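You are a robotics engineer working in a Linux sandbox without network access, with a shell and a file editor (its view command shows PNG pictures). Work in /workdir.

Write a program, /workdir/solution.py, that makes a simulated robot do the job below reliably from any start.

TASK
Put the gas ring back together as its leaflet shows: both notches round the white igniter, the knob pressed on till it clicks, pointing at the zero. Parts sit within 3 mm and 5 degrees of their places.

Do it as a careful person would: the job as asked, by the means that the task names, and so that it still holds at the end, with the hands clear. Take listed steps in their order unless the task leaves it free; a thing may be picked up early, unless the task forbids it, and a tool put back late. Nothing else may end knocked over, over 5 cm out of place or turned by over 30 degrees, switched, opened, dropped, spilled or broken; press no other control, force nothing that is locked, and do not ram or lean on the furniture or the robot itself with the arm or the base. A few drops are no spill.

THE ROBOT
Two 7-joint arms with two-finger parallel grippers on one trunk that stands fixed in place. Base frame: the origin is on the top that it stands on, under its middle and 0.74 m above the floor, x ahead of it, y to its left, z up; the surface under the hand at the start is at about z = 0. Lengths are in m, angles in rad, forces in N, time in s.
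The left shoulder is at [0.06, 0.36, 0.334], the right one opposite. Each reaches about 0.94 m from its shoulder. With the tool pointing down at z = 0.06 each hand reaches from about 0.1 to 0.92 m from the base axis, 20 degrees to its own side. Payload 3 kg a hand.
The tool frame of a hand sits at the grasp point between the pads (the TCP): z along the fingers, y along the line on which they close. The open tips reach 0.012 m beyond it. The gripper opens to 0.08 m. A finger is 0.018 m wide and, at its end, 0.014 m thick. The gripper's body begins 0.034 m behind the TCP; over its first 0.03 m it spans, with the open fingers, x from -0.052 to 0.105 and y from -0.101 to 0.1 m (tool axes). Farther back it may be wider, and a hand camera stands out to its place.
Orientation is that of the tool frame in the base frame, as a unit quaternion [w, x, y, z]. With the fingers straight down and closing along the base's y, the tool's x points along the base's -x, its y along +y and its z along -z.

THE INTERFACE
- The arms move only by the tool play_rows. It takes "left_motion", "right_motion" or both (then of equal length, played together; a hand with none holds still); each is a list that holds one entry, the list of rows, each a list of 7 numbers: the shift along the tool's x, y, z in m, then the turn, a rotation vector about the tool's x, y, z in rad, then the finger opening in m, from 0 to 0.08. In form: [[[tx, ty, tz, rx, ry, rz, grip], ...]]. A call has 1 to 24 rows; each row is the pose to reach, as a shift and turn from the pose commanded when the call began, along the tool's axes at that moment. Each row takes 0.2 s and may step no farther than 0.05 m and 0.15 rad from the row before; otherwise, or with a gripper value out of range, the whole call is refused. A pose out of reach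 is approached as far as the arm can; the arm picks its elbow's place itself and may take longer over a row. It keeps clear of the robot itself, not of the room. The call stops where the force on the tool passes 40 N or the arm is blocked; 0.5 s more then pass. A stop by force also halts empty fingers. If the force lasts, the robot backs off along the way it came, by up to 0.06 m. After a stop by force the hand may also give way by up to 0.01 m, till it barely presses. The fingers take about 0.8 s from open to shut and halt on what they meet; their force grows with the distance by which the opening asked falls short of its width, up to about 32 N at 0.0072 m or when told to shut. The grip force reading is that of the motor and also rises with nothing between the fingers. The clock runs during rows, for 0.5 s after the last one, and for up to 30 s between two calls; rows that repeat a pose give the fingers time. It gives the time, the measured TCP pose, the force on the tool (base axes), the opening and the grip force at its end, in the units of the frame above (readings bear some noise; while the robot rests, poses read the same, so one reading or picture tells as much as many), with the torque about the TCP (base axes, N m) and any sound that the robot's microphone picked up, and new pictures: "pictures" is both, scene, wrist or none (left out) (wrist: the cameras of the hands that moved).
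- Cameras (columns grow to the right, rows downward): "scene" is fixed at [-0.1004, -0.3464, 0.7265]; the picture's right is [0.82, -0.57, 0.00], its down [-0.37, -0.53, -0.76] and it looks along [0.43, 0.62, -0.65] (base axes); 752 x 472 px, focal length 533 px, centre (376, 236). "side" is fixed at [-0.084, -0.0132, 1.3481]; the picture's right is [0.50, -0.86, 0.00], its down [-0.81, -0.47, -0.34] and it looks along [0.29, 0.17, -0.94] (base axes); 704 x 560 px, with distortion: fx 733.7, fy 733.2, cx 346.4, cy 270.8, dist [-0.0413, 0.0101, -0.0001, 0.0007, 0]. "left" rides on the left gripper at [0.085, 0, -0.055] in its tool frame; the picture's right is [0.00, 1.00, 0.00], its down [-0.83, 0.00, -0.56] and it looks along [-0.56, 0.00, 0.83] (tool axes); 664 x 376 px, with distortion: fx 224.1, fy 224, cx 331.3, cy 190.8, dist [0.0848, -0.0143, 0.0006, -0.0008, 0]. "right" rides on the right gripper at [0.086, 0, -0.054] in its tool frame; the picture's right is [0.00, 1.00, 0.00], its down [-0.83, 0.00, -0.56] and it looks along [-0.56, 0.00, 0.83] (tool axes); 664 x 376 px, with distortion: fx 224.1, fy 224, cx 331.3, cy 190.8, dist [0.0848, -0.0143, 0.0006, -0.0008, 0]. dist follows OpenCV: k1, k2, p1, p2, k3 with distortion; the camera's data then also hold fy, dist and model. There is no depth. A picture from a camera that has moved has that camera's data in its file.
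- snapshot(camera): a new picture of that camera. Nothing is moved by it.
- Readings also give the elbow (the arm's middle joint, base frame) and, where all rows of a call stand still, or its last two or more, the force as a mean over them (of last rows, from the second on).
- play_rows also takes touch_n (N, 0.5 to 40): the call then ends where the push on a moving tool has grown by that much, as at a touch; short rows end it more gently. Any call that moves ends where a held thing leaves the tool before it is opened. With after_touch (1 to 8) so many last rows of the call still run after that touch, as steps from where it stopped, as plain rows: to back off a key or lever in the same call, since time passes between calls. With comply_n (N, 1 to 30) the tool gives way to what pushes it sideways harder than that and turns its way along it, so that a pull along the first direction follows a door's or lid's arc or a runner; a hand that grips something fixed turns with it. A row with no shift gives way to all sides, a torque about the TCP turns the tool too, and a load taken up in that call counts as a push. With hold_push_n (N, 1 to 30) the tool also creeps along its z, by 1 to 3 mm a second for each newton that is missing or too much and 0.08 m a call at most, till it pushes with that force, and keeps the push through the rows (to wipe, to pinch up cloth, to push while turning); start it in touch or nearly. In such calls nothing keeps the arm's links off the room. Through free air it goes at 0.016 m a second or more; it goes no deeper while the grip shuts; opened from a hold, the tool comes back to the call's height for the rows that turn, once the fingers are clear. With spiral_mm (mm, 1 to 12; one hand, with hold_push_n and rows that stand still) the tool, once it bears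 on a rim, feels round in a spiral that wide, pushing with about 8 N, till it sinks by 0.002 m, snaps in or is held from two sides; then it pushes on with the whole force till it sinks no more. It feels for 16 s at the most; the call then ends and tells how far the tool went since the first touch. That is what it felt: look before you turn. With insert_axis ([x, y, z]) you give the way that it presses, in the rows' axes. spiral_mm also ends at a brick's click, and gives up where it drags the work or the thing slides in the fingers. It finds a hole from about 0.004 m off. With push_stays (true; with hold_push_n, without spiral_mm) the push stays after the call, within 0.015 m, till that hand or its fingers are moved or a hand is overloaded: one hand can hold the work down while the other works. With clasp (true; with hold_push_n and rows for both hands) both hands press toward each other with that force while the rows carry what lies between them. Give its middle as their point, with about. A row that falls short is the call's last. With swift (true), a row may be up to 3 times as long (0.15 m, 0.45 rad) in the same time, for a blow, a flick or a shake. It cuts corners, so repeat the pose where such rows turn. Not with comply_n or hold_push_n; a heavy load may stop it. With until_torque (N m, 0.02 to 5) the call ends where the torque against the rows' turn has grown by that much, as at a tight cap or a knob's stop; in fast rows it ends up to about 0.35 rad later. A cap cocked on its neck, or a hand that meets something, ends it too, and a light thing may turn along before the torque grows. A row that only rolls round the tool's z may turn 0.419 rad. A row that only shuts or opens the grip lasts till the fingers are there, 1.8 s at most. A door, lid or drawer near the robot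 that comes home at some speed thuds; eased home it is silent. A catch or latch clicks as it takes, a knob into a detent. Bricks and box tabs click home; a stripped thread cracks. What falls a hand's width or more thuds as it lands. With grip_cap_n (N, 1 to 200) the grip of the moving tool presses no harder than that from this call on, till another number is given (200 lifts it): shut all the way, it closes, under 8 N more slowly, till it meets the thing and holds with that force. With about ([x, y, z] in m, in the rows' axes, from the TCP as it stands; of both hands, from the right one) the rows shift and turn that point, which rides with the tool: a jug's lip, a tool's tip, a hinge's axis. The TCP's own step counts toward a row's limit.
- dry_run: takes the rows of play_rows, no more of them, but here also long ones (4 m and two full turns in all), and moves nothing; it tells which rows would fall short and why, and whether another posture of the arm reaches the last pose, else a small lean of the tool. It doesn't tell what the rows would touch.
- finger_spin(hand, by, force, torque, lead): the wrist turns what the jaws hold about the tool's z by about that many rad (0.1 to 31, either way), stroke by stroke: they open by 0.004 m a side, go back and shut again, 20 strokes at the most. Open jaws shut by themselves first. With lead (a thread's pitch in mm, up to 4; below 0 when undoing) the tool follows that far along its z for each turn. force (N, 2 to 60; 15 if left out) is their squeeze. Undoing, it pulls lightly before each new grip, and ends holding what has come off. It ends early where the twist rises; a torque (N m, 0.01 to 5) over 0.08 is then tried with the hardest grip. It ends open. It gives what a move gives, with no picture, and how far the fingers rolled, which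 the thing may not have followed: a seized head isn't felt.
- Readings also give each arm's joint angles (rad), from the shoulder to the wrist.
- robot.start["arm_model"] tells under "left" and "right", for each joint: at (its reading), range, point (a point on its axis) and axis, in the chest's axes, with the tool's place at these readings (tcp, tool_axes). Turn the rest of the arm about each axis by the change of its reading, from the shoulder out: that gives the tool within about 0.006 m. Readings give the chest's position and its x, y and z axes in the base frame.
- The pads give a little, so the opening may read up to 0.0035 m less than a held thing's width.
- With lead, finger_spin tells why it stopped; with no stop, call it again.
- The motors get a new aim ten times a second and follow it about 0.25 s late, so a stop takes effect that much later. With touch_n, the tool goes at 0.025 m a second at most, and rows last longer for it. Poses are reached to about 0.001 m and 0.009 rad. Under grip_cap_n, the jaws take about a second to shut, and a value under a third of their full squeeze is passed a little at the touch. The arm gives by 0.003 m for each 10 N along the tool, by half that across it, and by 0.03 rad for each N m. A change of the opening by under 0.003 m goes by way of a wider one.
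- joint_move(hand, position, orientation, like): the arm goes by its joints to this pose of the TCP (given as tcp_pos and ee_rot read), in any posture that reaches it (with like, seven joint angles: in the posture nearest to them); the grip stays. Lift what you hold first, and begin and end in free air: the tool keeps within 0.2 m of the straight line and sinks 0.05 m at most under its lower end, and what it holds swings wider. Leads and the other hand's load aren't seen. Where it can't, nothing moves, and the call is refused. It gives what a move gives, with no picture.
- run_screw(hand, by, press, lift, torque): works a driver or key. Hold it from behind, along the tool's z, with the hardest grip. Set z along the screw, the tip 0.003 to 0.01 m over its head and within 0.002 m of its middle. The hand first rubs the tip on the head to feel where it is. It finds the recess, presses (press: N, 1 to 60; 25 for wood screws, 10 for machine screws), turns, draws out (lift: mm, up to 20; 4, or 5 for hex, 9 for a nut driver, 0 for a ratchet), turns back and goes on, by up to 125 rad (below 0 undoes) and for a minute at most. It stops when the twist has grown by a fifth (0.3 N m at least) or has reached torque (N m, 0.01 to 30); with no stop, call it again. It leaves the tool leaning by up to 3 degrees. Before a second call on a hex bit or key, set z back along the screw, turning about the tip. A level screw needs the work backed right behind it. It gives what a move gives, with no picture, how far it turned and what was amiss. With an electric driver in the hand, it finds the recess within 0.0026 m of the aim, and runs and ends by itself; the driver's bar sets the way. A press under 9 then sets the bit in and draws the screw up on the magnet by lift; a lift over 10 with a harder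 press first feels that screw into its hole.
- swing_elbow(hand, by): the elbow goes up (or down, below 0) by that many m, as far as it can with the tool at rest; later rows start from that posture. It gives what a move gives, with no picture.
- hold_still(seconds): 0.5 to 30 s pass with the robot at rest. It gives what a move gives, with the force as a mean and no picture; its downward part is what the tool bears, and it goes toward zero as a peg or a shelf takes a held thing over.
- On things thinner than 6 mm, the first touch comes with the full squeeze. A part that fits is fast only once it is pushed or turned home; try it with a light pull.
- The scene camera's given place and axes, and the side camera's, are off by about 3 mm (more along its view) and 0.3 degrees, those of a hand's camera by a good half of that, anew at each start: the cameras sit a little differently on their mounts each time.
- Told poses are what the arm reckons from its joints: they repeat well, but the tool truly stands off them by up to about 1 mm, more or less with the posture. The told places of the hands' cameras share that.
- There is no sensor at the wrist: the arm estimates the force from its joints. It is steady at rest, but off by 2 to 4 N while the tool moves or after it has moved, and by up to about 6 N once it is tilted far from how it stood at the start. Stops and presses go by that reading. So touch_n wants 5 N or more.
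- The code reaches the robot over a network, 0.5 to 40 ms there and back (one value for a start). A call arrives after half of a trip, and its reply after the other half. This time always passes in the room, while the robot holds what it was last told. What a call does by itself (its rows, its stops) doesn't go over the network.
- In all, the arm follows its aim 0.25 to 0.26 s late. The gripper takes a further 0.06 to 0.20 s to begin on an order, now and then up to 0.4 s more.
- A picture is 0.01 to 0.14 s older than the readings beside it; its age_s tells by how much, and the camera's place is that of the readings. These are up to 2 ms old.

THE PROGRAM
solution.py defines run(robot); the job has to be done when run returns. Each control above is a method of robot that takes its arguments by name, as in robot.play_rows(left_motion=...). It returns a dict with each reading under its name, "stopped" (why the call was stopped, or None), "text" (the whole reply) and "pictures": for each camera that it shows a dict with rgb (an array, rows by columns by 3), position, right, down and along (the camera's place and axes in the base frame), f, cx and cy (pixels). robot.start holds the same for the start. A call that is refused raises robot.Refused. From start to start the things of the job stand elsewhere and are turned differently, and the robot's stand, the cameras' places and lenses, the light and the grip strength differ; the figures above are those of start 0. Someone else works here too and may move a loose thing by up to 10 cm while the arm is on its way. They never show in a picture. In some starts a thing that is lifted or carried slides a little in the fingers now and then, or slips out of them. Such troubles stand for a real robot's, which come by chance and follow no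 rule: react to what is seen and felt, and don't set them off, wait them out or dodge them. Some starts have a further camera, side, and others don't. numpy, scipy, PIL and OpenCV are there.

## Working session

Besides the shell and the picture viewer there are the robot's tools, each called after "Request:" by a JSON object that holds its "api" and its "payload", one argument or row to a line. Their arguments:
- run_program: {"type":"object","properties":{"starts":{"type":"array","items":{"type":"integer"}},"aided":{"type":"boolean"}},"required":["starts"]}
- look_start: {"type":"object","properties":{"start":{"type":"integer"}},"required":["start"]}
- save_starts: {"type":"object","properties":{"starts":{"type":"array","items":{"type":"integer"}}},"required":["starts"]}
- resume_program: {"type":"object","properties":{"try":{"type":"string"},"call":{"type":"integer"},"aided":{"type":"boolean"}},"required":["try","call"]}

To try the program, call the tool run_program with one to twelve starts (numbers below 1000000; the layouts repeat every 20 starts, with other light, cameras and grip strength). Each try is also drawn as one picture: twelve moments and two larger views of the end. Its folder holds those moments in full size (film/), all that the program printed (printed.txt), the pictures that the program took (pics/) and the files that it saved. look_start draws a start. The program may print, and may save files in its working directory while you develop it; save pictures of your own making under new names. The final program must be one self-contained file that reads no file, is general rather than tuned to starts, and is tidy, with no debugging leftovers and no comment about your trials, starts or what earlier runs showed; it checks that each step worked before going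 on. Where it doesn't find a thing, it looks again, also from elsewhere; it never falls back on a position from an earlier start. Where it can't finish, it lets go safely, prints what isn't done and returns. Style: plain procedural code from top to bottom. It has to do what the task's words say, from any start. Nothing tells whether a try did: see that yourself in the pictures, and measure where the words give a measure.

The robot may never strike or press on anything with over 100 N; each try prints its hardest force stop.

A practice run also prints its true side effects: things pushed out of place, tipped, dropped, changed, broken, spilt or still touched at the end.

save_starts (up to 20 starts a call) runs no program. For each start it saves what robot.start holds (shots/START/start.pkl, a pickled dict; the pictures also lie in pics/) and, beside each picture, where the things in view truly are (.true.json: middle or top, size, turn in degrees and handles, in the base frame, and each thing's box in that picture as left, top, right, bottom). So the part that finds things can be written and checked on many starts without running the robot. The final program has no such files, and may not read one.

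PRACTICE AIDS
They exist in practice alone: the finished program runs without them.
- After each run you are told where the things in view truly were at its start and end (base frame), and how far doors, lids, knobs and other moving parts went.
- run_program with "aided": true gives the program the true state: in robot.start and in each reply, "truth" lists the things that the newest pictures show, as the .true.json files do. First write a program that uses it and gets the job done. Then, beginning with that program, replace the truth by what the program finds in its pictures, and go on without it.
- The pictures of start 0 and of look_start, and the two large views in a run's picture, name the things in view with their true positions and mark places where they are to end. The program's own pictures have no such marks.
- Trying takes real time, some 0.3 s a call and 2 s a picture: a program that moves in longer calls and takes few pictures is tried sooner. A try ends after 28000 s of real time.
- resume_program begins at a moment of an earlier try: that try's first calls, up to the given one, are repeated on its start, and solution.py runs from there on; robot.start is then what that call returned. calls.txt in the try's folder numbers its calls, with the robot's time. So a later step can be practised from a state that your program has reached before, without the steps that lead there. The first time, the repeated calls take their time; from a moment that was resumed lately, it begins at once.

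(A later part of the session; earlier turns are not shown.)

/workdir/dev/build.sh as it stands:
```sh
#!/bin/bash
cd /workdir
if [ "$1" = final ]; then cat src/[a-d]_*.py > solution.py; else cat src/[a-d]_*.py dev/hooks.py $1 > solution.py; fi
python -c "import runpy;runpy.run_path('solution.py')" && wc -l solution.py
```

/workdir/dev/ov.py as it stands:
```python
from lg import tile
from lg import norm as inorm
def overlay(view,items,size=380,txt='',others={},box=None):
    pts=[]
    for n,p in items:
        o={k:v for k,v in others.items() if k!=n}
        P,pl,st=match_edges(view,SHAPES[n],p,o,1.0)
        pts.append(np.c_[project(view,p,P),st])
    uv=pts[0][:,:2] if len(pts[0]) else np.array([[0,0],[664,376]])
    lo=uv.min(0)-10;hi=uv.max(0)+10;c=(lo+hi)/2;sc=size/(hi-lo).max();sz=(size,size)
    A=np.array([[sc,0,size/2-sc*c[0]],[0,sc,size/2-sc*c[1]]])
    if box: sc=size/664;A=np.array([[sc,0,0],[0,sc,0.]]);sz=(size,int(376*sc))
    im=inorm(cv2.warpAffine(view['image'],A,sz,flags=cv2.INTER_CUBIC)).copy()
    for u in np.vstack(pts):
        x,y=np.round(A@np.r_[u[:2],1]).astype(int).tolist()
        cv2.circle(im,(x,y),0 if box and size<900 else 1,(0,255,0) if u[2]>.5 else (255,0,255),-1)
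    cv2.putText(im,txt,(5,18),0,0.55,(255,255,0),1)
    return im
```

```bash
cd /workdir && grep -E "sightings|SEARCH|PLAN pan|PICK pan|LETGO|DRY" runs/037_start102/log.txt | cut -c1-170 | head -20; sed -n '/^def look_round/,/^    return views/p' src/c_motion.py
```

```text
   98 PLAN pan left call 51 pitch 14 r0.525 tw-138 yaw99 -> r0.532 tw31 yaw-75 cost 3.8 (362.3 -41.1 58.0|-90.0 0.0 0.0) w2 J0.2,-0.6,-0.4,2.6,-0.2,1.1,-0.6 seat
  115 PICK pan None 0.0204 0.1
  130   f14 sightings pan v22 q0.67 (80.5 -132.2 0.0|85.2 0.0 0.0) T([0.08, -0.132] y84.0 t0 z0.0) 
  168   f15 sightings pan v25 q0.69 (80.5 -132.4 0.0|86.1 0.0 0.0) T([0.08, -0.132] y84.0 t0 z0.0) 
  168 SEARCH pan (80.5 -132.4 0.0|86.1 0.0 0.0) T([0.08, -0.132] y84.0 t0 z0.0)
  188 DRY left hand would fall short: row 24 (row 24: the arm would meet the robot's body; short by 0.02 m and 0.017 rad; no clear posture reaches the last pose from here
  188 PLAN pan left call 91 pitch 0 r0.445 tw-86 yaw146 -> r0.529 tw74 yaw-30 cost 2.0 (362.3 -41.1 58.0|-90.0 0.0 0.0) w2 J0.3,-0.6,-0.4,2.6,-0.2,1.1,-0.6 seat
  212 PICK pan [0.11 0.18 0.15|-0.42 -0.34 -2.11] 0.0026 36.8
  277 LETGO pan True (0.1 0.5 -0.5|-0.5 -0.2 0.1)
  333 LETGO crown True (-0.3 0.2 0.1|-0.2 -0.1 -0.3)
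  370 LETGO cap True (0.1 -0.1 -0.1|0.0 0.3 -0.1)
  428 LETGO support True (0.2 -0.2 -0.6|0.0 -0.0 -0.1)
  472 LETGO star True (-0.1 -0.1 0.2|0.1 -0.1 0.1)
  519 LETGO collar True (0.4 -0.6 0.0|-0.0 0.1 0.3)
  565 LETGO knob True (-0.2 -0.0 -0.1|-0.3 0.1 -0.2)
def look_round(world, point, count, hands=HANDS, distances=(0.22, 0.28, 0.36, 0.44)):
    """Views of a point from so many different sides, taken by one of these hands."""
    height_map = obstacles(world, None, 20 * MM)
    choices = []
    yaws, pitches = range(0, 360, 20), (5, 22, -15)
    for hand, yaw, pitch, distance in itertools.product(hands, yaws, pitches, distances):
        tool = (frame(*point, yaw * DEG, pitch * DEG) @ DOWN @ frame(*-CAMERA_MOUNT[:3, 3])
                @ frame(*-distance * CAMERA_MOUNT[:3, 2]))
        cloud = apply(tool, EMPTY_HAND)
        cost = reach_cost(hand, tool) + 5 * distance + max(pitch / 100, -pitch)
        if (cost < np.inf and tool[2, 3] > 0.14 and overlaps(height_map, cloud).max() < -0.025
                and pillar_gap(cloud, hand) > 0.02):
            choices.append((cost, hand, yaw, tool))
    views, used = [], []
    choices.sort(key=lambda choice: choice[0])
    for spacing, (cost, hand, yaw, tool) in itertools.product((70, 30), choices):
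        handy = cost < 15 and all(view['hand'] == hand for view in views)
        if (len(views) < count and (handy or spacing < 70)
                and all(abs(wrapped(yaw - other, 360)) > spacing for other in used)):
            world['openings'][hand] = OPEN
            if travel(world, hand, tool):
                views.append(look(world, hand))
                used.append(yaw)
    return views
```

```bash
cd /workdir && dev/build.sh final && wc -l solution.py && grep -n -i -E "truth|hook|debug|open\(|imwrite|savez|pickle" solution.py | head
```

```text
1779 solution.py
1779 solution.py
1073:def is_in_the_open(world, shape, pose):
1149:                   if is_in_the_open(world, shape, guess)]
1249:    'hook': [(range(0, 360, 5), ((2, 47), (2, -47)), 6, 62, 0)],
1416:    """A plan to hook a fingertip into a ring that lies too tight to be gripped."""
1419:             for (hand, kind), choices in rate_grasps(world, name, pose, grip='hook').items()
1501:    """Draw a ring toward the middle of the hand by closing the finger that is hooked into it."""
```

Request:
{"api": "run_program", "payload": {
  "starts": [110,111,112,113,114,115,116,117,118,119]
}}

```text
start 110: the program ran to its end; ended at 546 s after 422 calls; force stops 0; side effects: none; picture: runs/038_start110/film.png
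truly, at the start (base frame, m): drip pan middle [0.206, -0.257, 0.007], turned -104.0 degrees; burner crown middle [0.459, 0.11, 0.011], turned -98.0 degrees; burner cap middle [0.483, 0.28, 0.007], turned 85.0 degrees; pan support middle [0.292, 0.163, 0.025], turned -91.0 degrees; coffee pot star middle [0.415, -0.245, 0.006], turned -149.0 degrees; knob collar middle [0.59, -0.378, 0.004], turned 37.0 degrees; gas knob middle [0.245, -0.373, 0.011], turned 10.0 degrees; tall peg middle [0.414, -0.487, 0.062], turned 90.0 degrees; tall peg middle [0.37, -0.443, 0.062], turned 90.0 degrees; short peg middle [0.414, -0.443, 0.041], turned 90.0 degrees; gas ring leaflet middle [0.623, -0.002, 0.133], turned -92.0 degrees; short peg middle [0.37, -0.487, 0.041], turned 90.0 degrees; short peg middle [0.326, -0.443, 0.041], turned 90.0 degrees; short peg middle [0.326, -0.487, 0.041], turned 90.0 degrees; tall peg middle [0.282, -0.443, 0.062], turned 90.0 degrees; tall peg middle [0.282, -0.487, 0.062], turned 90.0 degrees
truly, at the end (base frame, m): drip pan middle [0.362, -0.04, 0.065], turned -90.0 degrees; burner crown middle [0.362, -0.04, 0.075], turned -90.0 degrees; burner cap middle [0.362, -0.04, 0.086], turned 116.0 degrees; pan support middle [0.361, -0.041, 0.083], turned -90.0 degrees; coffee pot star middle [0.362, -0.041, 0.106], turned -90.0 degrees; knob collar middle [0.243, -0.039, 0.062], turned 112.0 degrees; gas knob middle [0.243, -0.04, 0.078], turned -90.0 degrees; tall peg middle [0.414, -0.487, 0.062], turned 90.0 degrees; tall peg middle [0.37, -0.443, 0.062], turned 90.0 degrees; short peg middle [0.414, -0.443, 0.041], turned 90.0 degrees; short peg middle [0.37, -0.487, 0.041], turned 90.0 degrees; short peg middle [0.326, -0.443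, 0.041], turned 90.0 degrees; tall peg middle [0.282, -0.443, 0.062], turned 90.0 degrees; short peg middle [0.326, -0.487, 0.041], turned 90.0 degrees; tall peg middle [0.282, -0.487, 0.062], turned 90.0 degrees; roof knob middle [0.426, 0.41, 0.009], turned 90.0 degrees
The gas ring is back together.

start 111: the program ran to its end; ended at 515 s after 407 calls; force stops 0; side effects: none; picture: runs/038_start111/film.png
truly, at the start (base frame, m): drip pan middle [0.217, 0.169, 0.007], turned -165.0 degrees; burner crown middle [0.467, 0.619, 0.011], turned -80.0 degrees; burner cap middle [0.368, 0.643, 0.007], turned -142.0 degrees; pan support middle [0.168, 0.683, 0.025], turned 79.0 degrees; coffee pot star middle [0.384, 0.223, 0.006], turned 117.0 degrees; knob collar middle [0.501, 0.212, 0.004], turned 97.0 degrees; gas knob middle [0.517, 0.097, 0.011], turned 106.0 degrees; gas ring middle [0.346, 0.46, 0.042], turned -90.0 degrees; tall peg middle [0.414, 0.013, 0.062], turned 90.0 degrees; short peg middle [0.414, 0.057, 0.041], turned 90.0 degrees; tall peg middle [0.37, 0.057, 0.062], turned 90.0 degrees; short peg middle [0.37, 0.013, 0.041], turned 90.0 degrees; gas ring leaflet middle [0.63, 0.46, 0.133], turned -90.0 degrees; short peg middle [0.326, 0.057, 0.041], turned 90.0 degrees; short peg middle [0.326, 0.013, 0.041], turned 90.0 degrees; tall peg middle [0.282, 0.057, 0.062], turned 90.0 degrees
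truly, at the end (base frame, m): drip pan middle [0.363, 0.46, 0.065], turned -90.0 degrees; burner crown middle [0.363, 0.46, 0.075], turned -90.0 degrees; burner cap middle [0.362, 0.46, 0.086], turned -141.0 degrees; pan support middle [0.362, 0.459, 0.083], turned 90.0 degrees; coffee pot star middle [0.362, 0.459, 0.106], turned 180.0 degrees; knob collar middle [0.243, 0.46, 0.062], turned -149.0 degrees; gas knob middle [0.243, 0.46, 0.078], turned -89.0 degrees; gas ring leaflet middle [0.63, 0.46, 0.133], turned -90.0 degrees; gas ring middle [0.346, 0.46, 0.042], turned -90.0 degrees; saucer rack leaflet middle [0.63, -0.2, 0.133], turned -90.0 degrees; peg rail middle [0.401, -0.2, 0.009], turned 90.0 degrees; peg rail middle [0.463, -0.2, 0.009], turned 90.0 degrees; drip slab middle [0.281, -0.2, 0.013], turned -90.0 degrees
The gas ring is back together.

start 112: the program ran to its end; ended at 716 s after 565 calls; force stops 0; side effects: none; picture: runs/038_start112/film.png
truly, at the start (base frame, m): drip pan middle [0.291, -0.227, 0.007], turned 173.0 degrees; burner crown middle [0.461, 0.268, 0.011], turned 13.0 degrees; burner cap middle [0.45, 0.147, 0.007], turned -135.0 degrees; pan support middle [0.223, 0.196, 0.025], turned 180.0 degrees; coffee pot star middle [0.445, -0.222, 0.006], turned 129.0 degrees; knob collar middle [0.628, -0.344, 0.004], turned 133.0 degrees; gas knob middle [0.474, -0.375, 0.011], turned 15.0 degrees; gas ring leaflet middle [0.635, -0.084, 0.133], turned -89.0 degrees; tall peg middle [0.414, -0.487, 0.062], turned 90.0 degrees; tall peg middle [0.37, -0.443, 0.062], turned 90.0 degrees; short peg middle [0.414, -0.443, 0.041], turned 90.0 degrees; short peg middle [0.37, -0.487, 0.041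], turned 90.0 degrees; short peg middle [0.326, -0.487, 0.041], turned 90.0 degrees; short peg middle [0.326, -0.443, 0.041], turned 90.0 degrees; tall peg middle [0.282, -0.487, 0.062], turned 90.0 degrees; saucer rack leaflet middle [0.63, -0.7, 0.133], turned -90.0 degrees
truly, at the end (base frame, m): drip pan middle [0.362, -0.039, 0.065], turned -90.0 degrees; burner crown middle [0.362, -0.039, 0.075], turned -90.0 degrees; burner cap middle [0.362, -0.04, 0.086], turned -90.0 degrees; pan support middle [0.362, -0.04, 0.083], turned 180.0 degrees; coffee pot star middle [0.362, -0.041, 0.106], turned 180.0 degrees; knob collar middle [0.242, -0.04, 0.062], turned -29.0 degrees; gas knob middle [0.243, -0.04, 0.078], turned -90.0 degrees; tall peg middle [0.414, -0.487, 0.062], turned 90.0 degrees; tall peg middle [0.37, -0.443, 0.062], turned 90.0 degrees; short peg middle [0.414, -0.443, 0.041], turned 90.0 degrees; short peg middle [0.37, -0.487, 0.041], turned 90.0 degrees; short peg middle [0.326, -0.443, 0.041], turned 90.0 degrees; tall peg middle [0.282, -0.443, 0.062], turned 90.0 degrees; short peg middle [0.326, -0.487, 0.041], turned 90.0 degrees; tall peg middle [0.282, -0.487, 0.062], turned 90.0 degrees; roof knob middle [0.426, 0.41, 0.009], turned 90.0 degrees
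A part has slipped out of the right hand.
The gas ring is back together.

start 113: the program ran to its end; ended at 655 s after 394 calls; force stops 0; side effects: none; picture: runs/038_start113/film.png
truly, at the start (base frame, m): drip pan middle [0.064, -0.149, 0.007], turned -59.0 degrees; burner crown middle [0.388, 0.223, 0.011], turned -5.0 degrees; burner cap middle [0.404, 0.31, 0.007], turned -80.0 degrees; pan support middle [0.23, 0.26, 0.025], turned -8.0 degrees; coffee pot star middle [0.262, -0.213, 0.006], turned -94.0 degrees; knob collar middle [0.334, -0.319, 0.004], turned -159.0 degrees; gas knob middle [0.399, -0.256, 0.011], turned 114.0 degrees; gas ring leaflet middle [0.561, -0.045, 0.133], turned -87.0 degrees; short peg middle [0.364, -0.393, 0.041], turned 90.0 degrees; tall peg middle [0.364, -0.437, 0.062], turned 90.0 degrees; tall peg middle [0.32, -0.393, 0.062], turned 90.0 degrees; short peg middle [0.32, -0.437, 0.041], turned 90.0 degrees; gas ring middle [0.296, 0.01, 0.042], turned -90.0 degrees; short peg middle [0.276, -0.393, 0.041], turned 90.0 degrees; short peg middle [0.276, -0.437, 0.041], turned 90.0 degrees; tall peg middle [0.232, -0.393, 0.062], turned 90.0 degrees
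truly, at the end (base frame, m): drip pan middle [0.312, 0.01, 0.065], turned -90.0 degrees; burner crown middle [0.312, 0.01, 0.075], turned -90.0 degrees; burner cap middle [0.312, 0.01, 0.086], turned 130.0 degrees; pan support middle [0.312, 0.01, 0.083], turned 90.0 degrees; coffee pot star middle [0.312, 0.01, 0.106], turned -90.0 degrees; knob collar middle [0.192, 0.009, 0.062], turned -54.0 degrees; gas knob middle [0.193, 0.01, 0.078], turned -89.0 degrees; tall peg middle [0.364, -0.437, 0.062], turned 90.0 degrees; tall peg middle [0.32, -0.393, 0.062], turned 90.0 degrees; short peg middle [0.364, -0.393, 0.041], turned 90.0 degrees; short peg middle [0.32, -0.437, 0.041], turned 90.0 degrees; toy pail middle [0.386, 0.4, 0.017], turned 120.0 degrees; roof knob middle [0.376, 0.46, 0.009], turned 90.0 degrees; short peg middle [0.276, -0.437, 0.041], turned 90.0 degrees; short peg middle [0.276, -0.393, 0.041], turned 90.0 degrees; roof knob middle [0.376, 0.515, 0.009], turned 90.0 degrees
The gas ring is back together.

start 114: the program ran to its end; ended at 566 s after 359 calls; force stops 0; side effects: none; picture: runs/038_start114/film.png
truly, at the start (base frame, m): drip pan middle [0.206, -0.244, 0.007], turned 27.0 degrees; burner crown middle [0.444, 0.193, 0.011], turned 86.0 degrees; burner cap middle [0.53, 0.364, 0.007], turned 162.0 degrees; pan support middle [0.093, 0.182, 0.025], turned 178.0 degrees; coffee pot star middle [0.399, -0.18, 0.006], turned 123.0 degrees; knob collar middle [0.389, -0.311, 0.004], turned 42.0 degrees; gas knob middle [0.469, -0.313, 0.011], turned -115.0 degrees; gas ring leaflet middle [0.624, 0.001, 0.133], turned -89.0 degrees; saucer rack leaflet middle [0.63, -0.65, 0.133], turned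 -90.0 degrees; tall peg middle [0.414, -0.437, 0.062], turned 90.0 degrees; short peg middle [0.414, -0.393, 0.041], turned 90.0 degrees; tall peg middle [0.37, -0.393, 0.062], turned 90.0 degrees; short peg middle [0.37, -0.437, 0.041], turned 90.0 degrees; gas ring middle [0.346, 0.01, 0.042], turned -90.0 degrees; short peg middle [0.326, -0.393, 0.041], turned 90.0 degrees; short peg middle [0.326, -0.437, 0.041], turned 90.0 degrees
truly, at the end (base frame, m): drip pan middle [0.361, 0.01, 0.065], turned -89.0 degrees; burner crown middle [0.362, 0.01, 0.075], turned -90.0 degrees; burner cap middle [0.362, 0.01, 0.086], turned 177.0 degrees; pan support middle [0.362, 0.01, 0.083], turned 180.0 degrees; coffee pot star middle [0.362, 0.01, 0.106], turned 180.0 degrees; knob collar middle [0.243, 0.01, 0.062], turned 132.0 degrees; gas knob middle [0.243, 0.01, 0.078], turned -90.0 degrees; tall peg middle [0.414, -0.437, 0.062], turned 90.0 degrees; tall peg middle [0.37, -0.393, 0.062], turned 90.0 degrees; short peg middle [0.414, -0.393, 0.041], turned 90.0 degrees; short peg middle [0.37, -0.437, 0.041], turned 90.0 degrees; short peg middle [0.326, -0.437, 0.041], turned 90.0 degrees; tall peg middle [0.282, -0.437, 0.062], turned 90.0 degrees; short peg middle [0.326, -0.393, 0.041], turned 90.0 degrees; tall peg middle [0.282, -0.393, 0.062], turned 90.0 degrees; toy pail middle [0.436, 0.4, 0.017], turned 120.0 degrees
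The gas ring is back together.

start 115: the program ran to its end; ended at 457 s after 320 calls; force stops 0; side effects: none; picture: runs/038_start115/film.png
truly, at the start (base frame, m): drip pan middle [0.297, -0.311, 0.007], turned -77.0 degrees; burner crown middle [0.414, 0.084, 0.011], turned -7.0 degrees; burner cap middle [0.472, 0.181, 0.007], turned 117.0 degrees; pan support middle [0.264, 0.12, 0.025], turned 83.0 degrees; coffee pot star middle [0.453, -0.266, 0.006], turned 6.0 degrees; knob collar middle [0.445, -0.417, 0.004], turned 86.0 degrees; gas knob middle [0.544, -0.408, 0.011], turned 178.0 degrees; gas ring leaflet middle [0.624, -0.116, 0.133], turned -90.0 degrees; tall peg middle [0.414, -0.537, 0.062], turned 90.0 degrees; tall peg middle [0.37, -0.493, 0.062], turned 90.0 degrees; short peg middle [0.414, -0.493, 0.041], turned 90.0 degrees; short peg middle [0.37, -0.537, 0.041], turned 90.0 degrees; short peg middle [0.326, -0.493, 0.041], turned 90.0 degrees; short peg middle [0.326, -0.537, 0.041], turned 90.0 degrees; tall peg middle [0.282, -0.493, 0.062], turned 90.0 degrees; tall peg middle [0.282, -0.537, 0.062], turned 90.0 degrees
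truly, at the end (base frame, m): drip pan middle [0.362, -0.09, 0.065], turned -90.0 degrees; burner crown middle [0.361, -0.091, 0.075], turned -90.0 degrees; burner cap middle [0.361, -0.09, 0.086], turned 102.0 degrees; pan support middle [0.362, -0.09, 0.083], turned 90.0 degrees; coffee pot star middle [0.362, -0.09, 0.106], turned 90.0 degrees; knob collar middle [0.242, -0.091, 0.062], turned -155.0 degrees; gas knob middle [0.242, -0.09, 0.078], turned -91.0 degrees; tall peg middle [0.37, -0.493, 0.062], turned 90.0 degrees; tall peg middle [0.414, -0.537, 0.062], turned 90.0 degrees; short peg middle [0.414, -0.493, 0.041], turned 90.0 degrees; short peg middle [0.37, -0.537, 0.041], turned 90.0 degrees; short peg middle [0.326, -0.493, 0.041], turned 90.0 degrees; tall peg middle [0.282, -0.493, 0.062], turned 90.0 degrees; roof knob middle [0.426, 0.415, 0.009], turned 90.0 degrees; short peg middle [0.326, -0.537, 0.041], turned 90.0 degrees; tall peg middle [0.282, -0.537, 0.062], turned 90.0 degrees
The gas ring is back together.

start 116: the program ran to its end; ended at 510 s after 329 calls; force stops 0; side effects: none; picture: runs/038_start116/film.png
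truly, at the start (base frame, m): drip pan middle [0.132, -0.116, 0.007], turned -2.0 degrees; burner crown middle [0.404, 0.25, 0.011], turned 69.0 degrees; burner cap middle [0.525, 0.322, 0.007], turned 84.0 degrees; pan support middle [0.242, 0.269, 0.025], turned 173.0 degrees; coffee pot star middle [0.429, -0.129, 0.006], turned 123.0 degrees; knob collar middle [0.286, -0.167, 0.004], turned 162.0 degrees; gas knob middle [0.532, -0.281, 0.011], turned -62.0 degrees; gas ring leaflet middle [0.633, -0.004, 0.133], turned -89.0 degrees; gas ring middle [0.346, 0.06, 0.042], turned -90.0 degrees; tall peg middle [0.414, -0.387, 0.062], turned 90.0 degrees; short peg middle [0.414, -0.343, 0.041], turned 90.0 degrees; tall peg middle [0.37, -0.343, 0.062], turned 90.0 degrees; saucer rack leaflet middle [0.63, -0.6, 0.133], turned -90.0 degrees; short peg middle [0.37, -0.387, 0.041], turned 90.0 degrees; short peg middle [0.326, -0.343, 0.041], turned 90.0 degrees; short peg middle [0.326, -0.387, 0.041], turned 90.0 degrees
truly, at the end (base frame, m): drip pan middle [0.362, 0.059, 0.065], turned -90.0 degrees; burner crown middle [0.361, 0.06, 0.075], turned -90.0 degrees; burner cap middle [0.362, 0.06, 0.086], turned -95.0 degrees; pan support middle [0.361, 0.06, 0.083], turned -90.0 degrees; coffee pot star middle [0.361, 0.059, 0.106], turned 180.0 degrees; knob collar middle [0.243, 0.06, 0.062], turned -77.0 degrees; gas knob middle [0.243, 0.06, 0.078], turned -90.0 degrees; tall peg middle [0.414, -0.387, 0.062], turned 90.0 degrees; tall peg middle [0.37, -0.343, 0.062], turned 90.0 degrees; short peg middle [0.37, -0.387, 0.041], turned 90.0 degrees; short peg middle [0.414, -0.343, 0.041], turned 90.0 degrees; short peg middle [0.326, -0.387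, 0.041], turned 90.0 degrees; tall peg middle [0.282, -0.387, 0.062], turned 90.0 degrees; toy pail middle [0.436, 0.45, 0.017], turned 120.0 degrees; short peg middle [0.326, -0.343, 0.041], turned 90.0 degrees; tall peg middle [0.282, -0.343, 0.062], turned 90.0 degrees
The gas ring is back together.

start 117: the program ran to its end; ended at 629 s after 368 calls; force stops 0; side effects: none; picture: runs/038_start117/film.png
truly, at the start (base frame, m): drip pan middle [0.265, -0.25, 0.007], turned 174.0 degrees; burner crown middle [0.553, 0.258, 0.011], turned 129.0 degrees; burner cap middle [0.413, 0.194, 0.007], turned 37.0 degrees; pan support middle [0.187, 0.193, 0.025], turned -177.0 degrees; coffee pot star middle [0.43, -0.246, 0.006], turned 137.0 degrees; knob collar middle [0.543, -0.377, 0.004], turned 168.0 degrees; gas knob middle [0.465, -0.362, 0.011], turned 31.0 degrees; gas ring leaflet middle [0.633, -0.063, 0.133], turned -90.0 degrees; tall peg middle [0.37, -0.443, 0.062], turned 90.0 degrees; tall peg middle [0.414, -0.487, 0.062], turned 90.0 degrees; short peg middle [0.414, -0.443, 0.041], turned 90.0 degrees; short peg middle [0.37, -0.487, 0.041], turned 90.0 degrees; short peg middle [0.326, -0.443, 0.041], turned 90.0 degrees; tall peg middle [0.282, -0.443, 0.062], turned 90.0 degrees; short peg middle [0.326, -0.487, 0.041], turned 90.0 degrees; tall peg middle [0.282, -0.487, 0.062], turned 90.0 degrees
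truly, at the end (base frame, m): drip pan middle [0.362, -0.041, 0.065], turned -90.0 degrees; burner crown middle [0.362, -0.04, 0.075], turned -90.0 degrees; burner cap middle [0.362, -0.04, 0.086], turned 7.0 degrees; pan support middle [0.362, -0.04, 0.083], turned -180.0 degrees; coffee pot star middle [0.362, -0.04, 0.106], turned 180.0 degrees; knob collar middle [0.243, -0.041, 0.062], turned 107.0 degrees; gas knob middle [0.243, -0.04, 0.078], turned -90.0 degrees; tall peg middle [0.414, -0.487, 0.062], turned 90.0 degrees; tall peg middle [0.37, -0.443, 0.062], turned 90.0 degrees; short peg middle [0.414, -0.443, 0.041], turned 90.0 degrees; short peg middle [0.37, -0.487, 0.041], turned 90.0 degrees; short peg middle [0.326, -0.443, 0.041], turned 90.0 degrees; tall peg middle [0.282, -0.443, 0.062], turned 90.0 degrees; short peg middle [0.326, -0.487, 0.041], turned 90.0 degrees; tall peg middle [0.282, -0.487, 0.062], turned 90.0 degrees; roof knob middle [0.426, 0.41, 0.009], turned 90.0 degrees
The gas ring is back together.

start 118: the program ran to its end; ended at 1917 s after 1251 calls; force stops 0; side effects: none; picture: runs/038_start118/film.png
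truly, at the start (base frame, m): drip pan middle [0.191, 0.093, 0.007], turned 137.0 degrees; burner crown middle [0.536, 0.588, 0.011], turned 34.0 degrees; burner cap middle [0.441, 0.548, 0.007], turned -57.0 degrees; pan support middle [0.232, 0.568, 0.025], turned 174.0 degrees; coffee pot star middle [0.436, 0.185, 0.006], turned 130.0 degrees; knob collar middle [0.446, 0.037, 0.004], turned -29.0 degrees; gas knob middle [0.572, 0.008, 0.011], turned -78.0 degrees; gas ring middle [0.346, 0.36, 0.042], turned -90.0 degrees; tall peg middle [0.414, -0.087, 0.062], turned 90.0 degrees; short peg middle [0.414, -0.043, 0.041], turned 90.0 degrees; tall peg middle [0.37, -0.043, 0.062], turned 90.0 degrees; toy pail middle [0.436, 0.75, 0.017], turned 120.0 degrees; grey stone ring middle [0.346, 0.765, 0.006], turned 90.0 degrees; short peg middle [0.37, -0.087, 0.041], turned 90.0 degrees; red stone ring middle [0.251, 0.765, 0.006], turned 123.0 degrees; gas ring leaflet middle [0.63, 0.299, 0.133], turned -92.0 degrees
truly, at the end (base frame, m): drip pan middle [0.362, 0.359, 0.065], turned -90.0 degrees; burner crown middle [0.362, 0.36, 0.075], turned -90.0 degrees; burner cap middle [0.362, 0.36, 0.086], turned 104.0 degrees; pan support middle [0.362, 0.36, 0.083], turned 90.0 degrees; coffee pot star middle [0.362, 0.36, 0.106], turned 180.0 degrees; knob collar middle [0.243, 0.361, 0.062], turned 31.0 degrees; gas knob middle [0.243, 0.36, 0.078], turned -89.0 degrees; gas ring middle [0.346, 0.36, 0.042], turned -90.0 degrees; saucer rack leaflet middle [0.63, -0.3, 0.133], turned -90.0 degrees; gas ring leaflet middle [0.63, 0.299, 0.133], turned -92.0 degrees; peg rail middle [0.463, -0.3, 0.009], turned 90.0 degrees; peg rail middle [0.401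, -0.3, 0.009], turned 90.0 degrees; drip slab middle [0.281, -0.3, 0.013], turned -90.0 degrees; tall peg middle [0.414, -0.087, 0.062], turned 90.0 degrees
A part has slipped out of the right hand.
The gas ring is back together.

start 119: the program ran to its end; ended at 601 s after 363 calls; force stops 0; side effects: none; picture: runs/038_start119/film.png
truly, at the start (base frame, m): drip pan middle [0.257, -0.325, 0.007], turned -113.0 degrees; burner crown middle [0.421, 0.144, 0.011], turned 174.0 degrees; burner cap middle [0.405, 0.225, 0.007], turned 9.0 degrees; pan support middle [0.171, 0.213, 0.025], turned 7.0 degrees; coffee pot star middle [0.439, -0.236, 0.006], turned -166.0 degrees; knob collar middle [0.319, -0.184, 0.004], turned 39.0 degrees; gas knob middle [0.629, -0.33, 0.011], turned 2.0 degrees; gas ring leaflet middle [0.622, -0.021, 0.133], turned -89.0 degrees; tall peg middle [0.414, -0.487, 0.062], turned 90.0 degrees; short peg middle [0.414, -0.443, 0.041], turned 90.0 degrees; tall peg middle [0.37, -0.443, 0.062], turned 90.0 degrees; short peg middle [0.37, -0.487, 0.041], turned 90.0 degrees; short peg middle [0.326, -0.443, 0.041], turned 90.0 degrees; short peg middle [0.326, -0.487, 0.041], turned 90.0 degrees; tall peg middle [0.282, -0.443, 0.062], turned 90.0 degrees; tall peg middle [0.282, -0.487, 0.062], turned 90.0 degrees
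truly, at the end (base frame, m): drip pan middle [0.362, -0.039, 0.065], turned -90.0 degrees; burner crown middle [0.362, -0.04, 0.075], turned -90.0 degrees; burner cap middle [0.362, -0.04, 0.086], turned -81.0 degrees; pan support middle [0.362, -0.04, 0.083], turned 0.0 degrees; coffee pot star middle [0.362, -0.04, 0.106], turned -90.0 degrees; knob collar middle [0.243, -0.04, 0.062], turned -20.0 degrees; gas knob middle [0.243, -0.04, 0.078], turned -90.0 degrees; tall peg middle [0.414, -0.487, 0.062], turned 90.0 degrees; tall peg middle [0.37, -0.443, 0.062], turned 90.0 degrees; short peg middle [0.414, -0.443, 0.041], turned 90.0 degrees; short peg middle [0.37, -0.487, 0.041], turned 90.0 degrees; short peg middle [0.326, -0.443, 0.041], turned 90.0 degrees; tall peg middle [0.282, -0.443, 0.062], turned 90.0 degrees; short peg middle [0.326, -0.487, 0.041], turned 90.0 degrees; tall peg middle [0.282, -0.487, 0.062], turned 90.0 degrees; roof knob middle [0.426, 0.41, 0.009], turned 90.0 degrees
The gas ring is back together.
```

View /workdir/runs/038_start118/film.png

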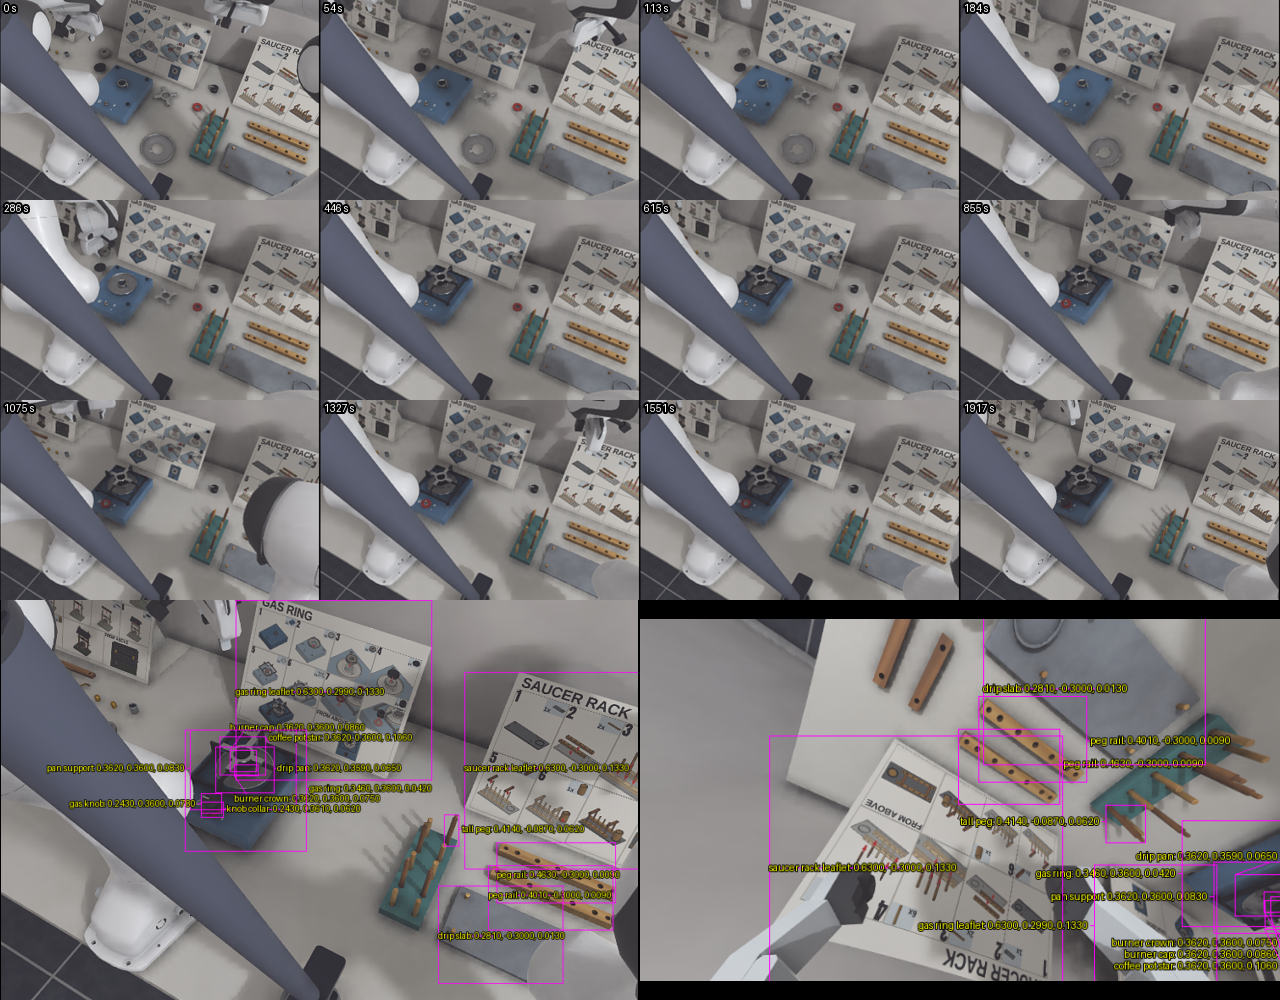

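```bash
cd /workdir && cp solution.py dev/solution_run38.py && cp -r src src_bak38 && ls runs/038_start118 && head -c 1500 runs/038_start118/calls.txt && wc runs/038_start118/calls.txt && cat dev/replay.py && cat dev/r102.py
```

```text
calls.txt
film
film.png
pics
printed.txt
solution.py
1 1.2 s play_rows
2 3.1 s play_rows
3 3.1 s snapshot
4 3.1 s snapshot
5 5.5 s play_rows
6 5.5 s snapshot
7 5.6 s snapshot
8 7.0 s play_rows
9 7.0 s snapshot
10 7.1 s snapshot
11 9.4 s play_rows
12 9.4 s snapshot
13 9.4 s snapshot
14 11.9 s play_rows
15 11.9 s snapshot
16 11.9 s snapshot
17 13.4 s play_rows
18 13.4 s snapshot
19 13.4 s snapshot
20 15.1 s play_rows
21 15.1 s snapshot
22 15.2 s snapshot
23 22.2 s play_rows
24 24.7 s play_rows
25 24.7 s dry_run
26 28.8 s play_rows
27 28.8 s snapshot
28 28.9 s dry_run
29 33.8 s play_rows
30 34.7 s play_rows
31 34.7 s snapshot
32 34.8 s dry_run
33 39.7 s play_rows
34 42.6 s play_rows
35 42.6 s snapshot
36 47.7 s play_rows
37 49.4 s play_rows
38 49.4 s dry_run
39 54.3 s play_rows
40 59.2 s play_rows
41 60.5 s play_rows
42 60.5 s snapshot
43 62.5 s play_rows
44 62.5 s dry_run
45 66.4 s play_rows
46 66.4 s snapshot
47 66.5 s dry_run
48 71.5 s play_rows
49 74.0 s play_rows
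50 74.0 s snapshot
51 101.5 s play_rows
52 106.3 s play_rows
53 107.3 s play_rows
54 107.3 s dry_run
55 107.4 s dry_run
56 107.4 s dry_run
57 113.0 s play_rows
58 117.8 s play_rows
59 122.8 s play_rows
60 125.2 s play_rows
61 125.2 s snapshot
62 128.0 s play_rows
63 128.0 s snapshot
64 129.6 s play_rows
65 134.7 s play_rows
66 139.7 s play_rows
67 142.4 s play_rows
68 142.4 s dry_run
69 147.3 s play_rows
70 152.2 s play_rows
71 153.9 s play_rows
72 153.9 s snapshot
73 156.7 s play_rows
74 156.7 s dry_run
75 160.4 s play_rows
76 160.4 s snapshot
77 160.5 s dry_run
78  1251  5004 26865 runs/038_start118/calls.txt
# offline world from a clean run's pictures
import sys,glob,pickle,json,os
exec(''.join(open(f).read() for f in sorted(glob.glob('/workdir/src/[a-d]_*.py')))+open('/workdir/dev/ov.py').read())
def pview(w,f,width=0.08):
    p=json.load(open(f[:-3]+'json'));p['rgb']=cv2.imread(f)[...,::-1]
    v=make_view(w,'left' if 'left' in f else 'right',p,width);v['id']=int(os.path.basename(f).split('_')[0]);return v
def pfile(d,n): return glob.glob(f'/workdir/runs/{d}/pics/{n:03d}_*.png')[0]
def offline(d,done):
    fs=sorted((f for f in glob.glob(f'/workdir/runs/{d}/pics/*.png') if '/000_' not in f),key=lambda f:int(os.path.basename(f).split('_')[0]))
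    c=f'/tmp/off_{d}.pkl'
    if os.path.exists(c): w=pickle.load(open(c,'rb'))
    else:
        w={'poses':{},'done':[],'mounts':dict.fromkeys(HANDS,CAMERA_MOUNT),'mishaps':[],'grips':{}}
        vs=[pview(w,f) for f in fs[:20]];views,close=vs[:14],vs[14:]
        stove,q=detect('stove',views[:2],(0,-.7),(.8,.8),{})
        stove,_=fit('stove',views,stove,STANDING,{},calibrate=True)
        stove,_=fit('stove',vs,stove,STANDING,{},calibrate=True)
        w['poses']['stove']=stove;w['room']=map_room(views,stove)
        low,high=(-0.05,stove[1,3]-0.6),(0.75,stove[1,3]+0.55)
        for name in ('support','pan','star','cap','crown','collar','knob'):
            w['poses'][name],q=detect(name,views,low,high,w['poses'])
        w['first poses'],w['first views']=dict(w['poses']),vs
        pickle.dump(w,open(c,'wb'))
    for n in list(STEPS)[:done]: w['poses'][n]=seat_of(w,n);w['done'].append(n)
    w['poses'].pop(list(STEPS)[done])
    return w
def p6(p):
    e=Rotation.from_matrix(p[:3,:3]).as_euler('ZYX')/DEG
    return '(%.1f %.1f %.1f|%.1f %.1f %.1f)'%(*(p[:3,3]/MM),*e)
exec(open('/workdir/dev/replay.py').read())
d='036_start102';w=offline(d,0)
V=lambda *ns,width=.08:[pview(w,pfile(d,n),width) for n in ns]
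spot=w['first poses']['pan'][:2,3]
FLOORS=(0,)
for ns in ((77,),(82,85,90)): print(ns,[(round(q,2),p6(p)) for q,s,p in sightings(w,'pan',V(*ns),spot,.28)[:1]])
hm=obstacles(w,None,20*MM)
def n(point,pitches,distances):
    ch=[]
    for hand, yaw, pitch, distance in itertools.product(HANDS, range(0,360,20), pitches, distances):
        tool = (frame(*point, yaw * DEG, pitch * DEG) @ DOWN @ frame(*-CAMERA_MOUNT[:3, 3]) @ frame(*-distance * CAMERA_MOUNT[:3, 2]))
        cost = reach_cost(hand, tool) + 5 * distance + pitch / 100
        if cost==np.inf or tool[2,3]<=.14: continue
        cloud = apply(tool, EMPTY_HAND[::3])
        if overlaps(hm, cloud).max() < -0.025 and pillar_gap(cloud, hand) > 0.02: ch.append((cost,yaw))
    used=[]
    for sp,(c,y) in itertools.product((70,30),sorted(ch)):
        if all(abs(wrapped(y-o,360))>sp for o in used): used.append(y)
    return min(len(used),9)
for pitches,distances in (((5,22),(.22,.28,.36)),((5,22,-15),(.22,.28,.36,.44))):
    print(pitches,distances)
    for x in (0,.04,.08,.12,.18,.24,.55,.62,.68):
        print('%.2f'%x,''.join(str(n((x,y,0),pitches,distances)) for y in np.arange(-.6,.61,.06)))
```

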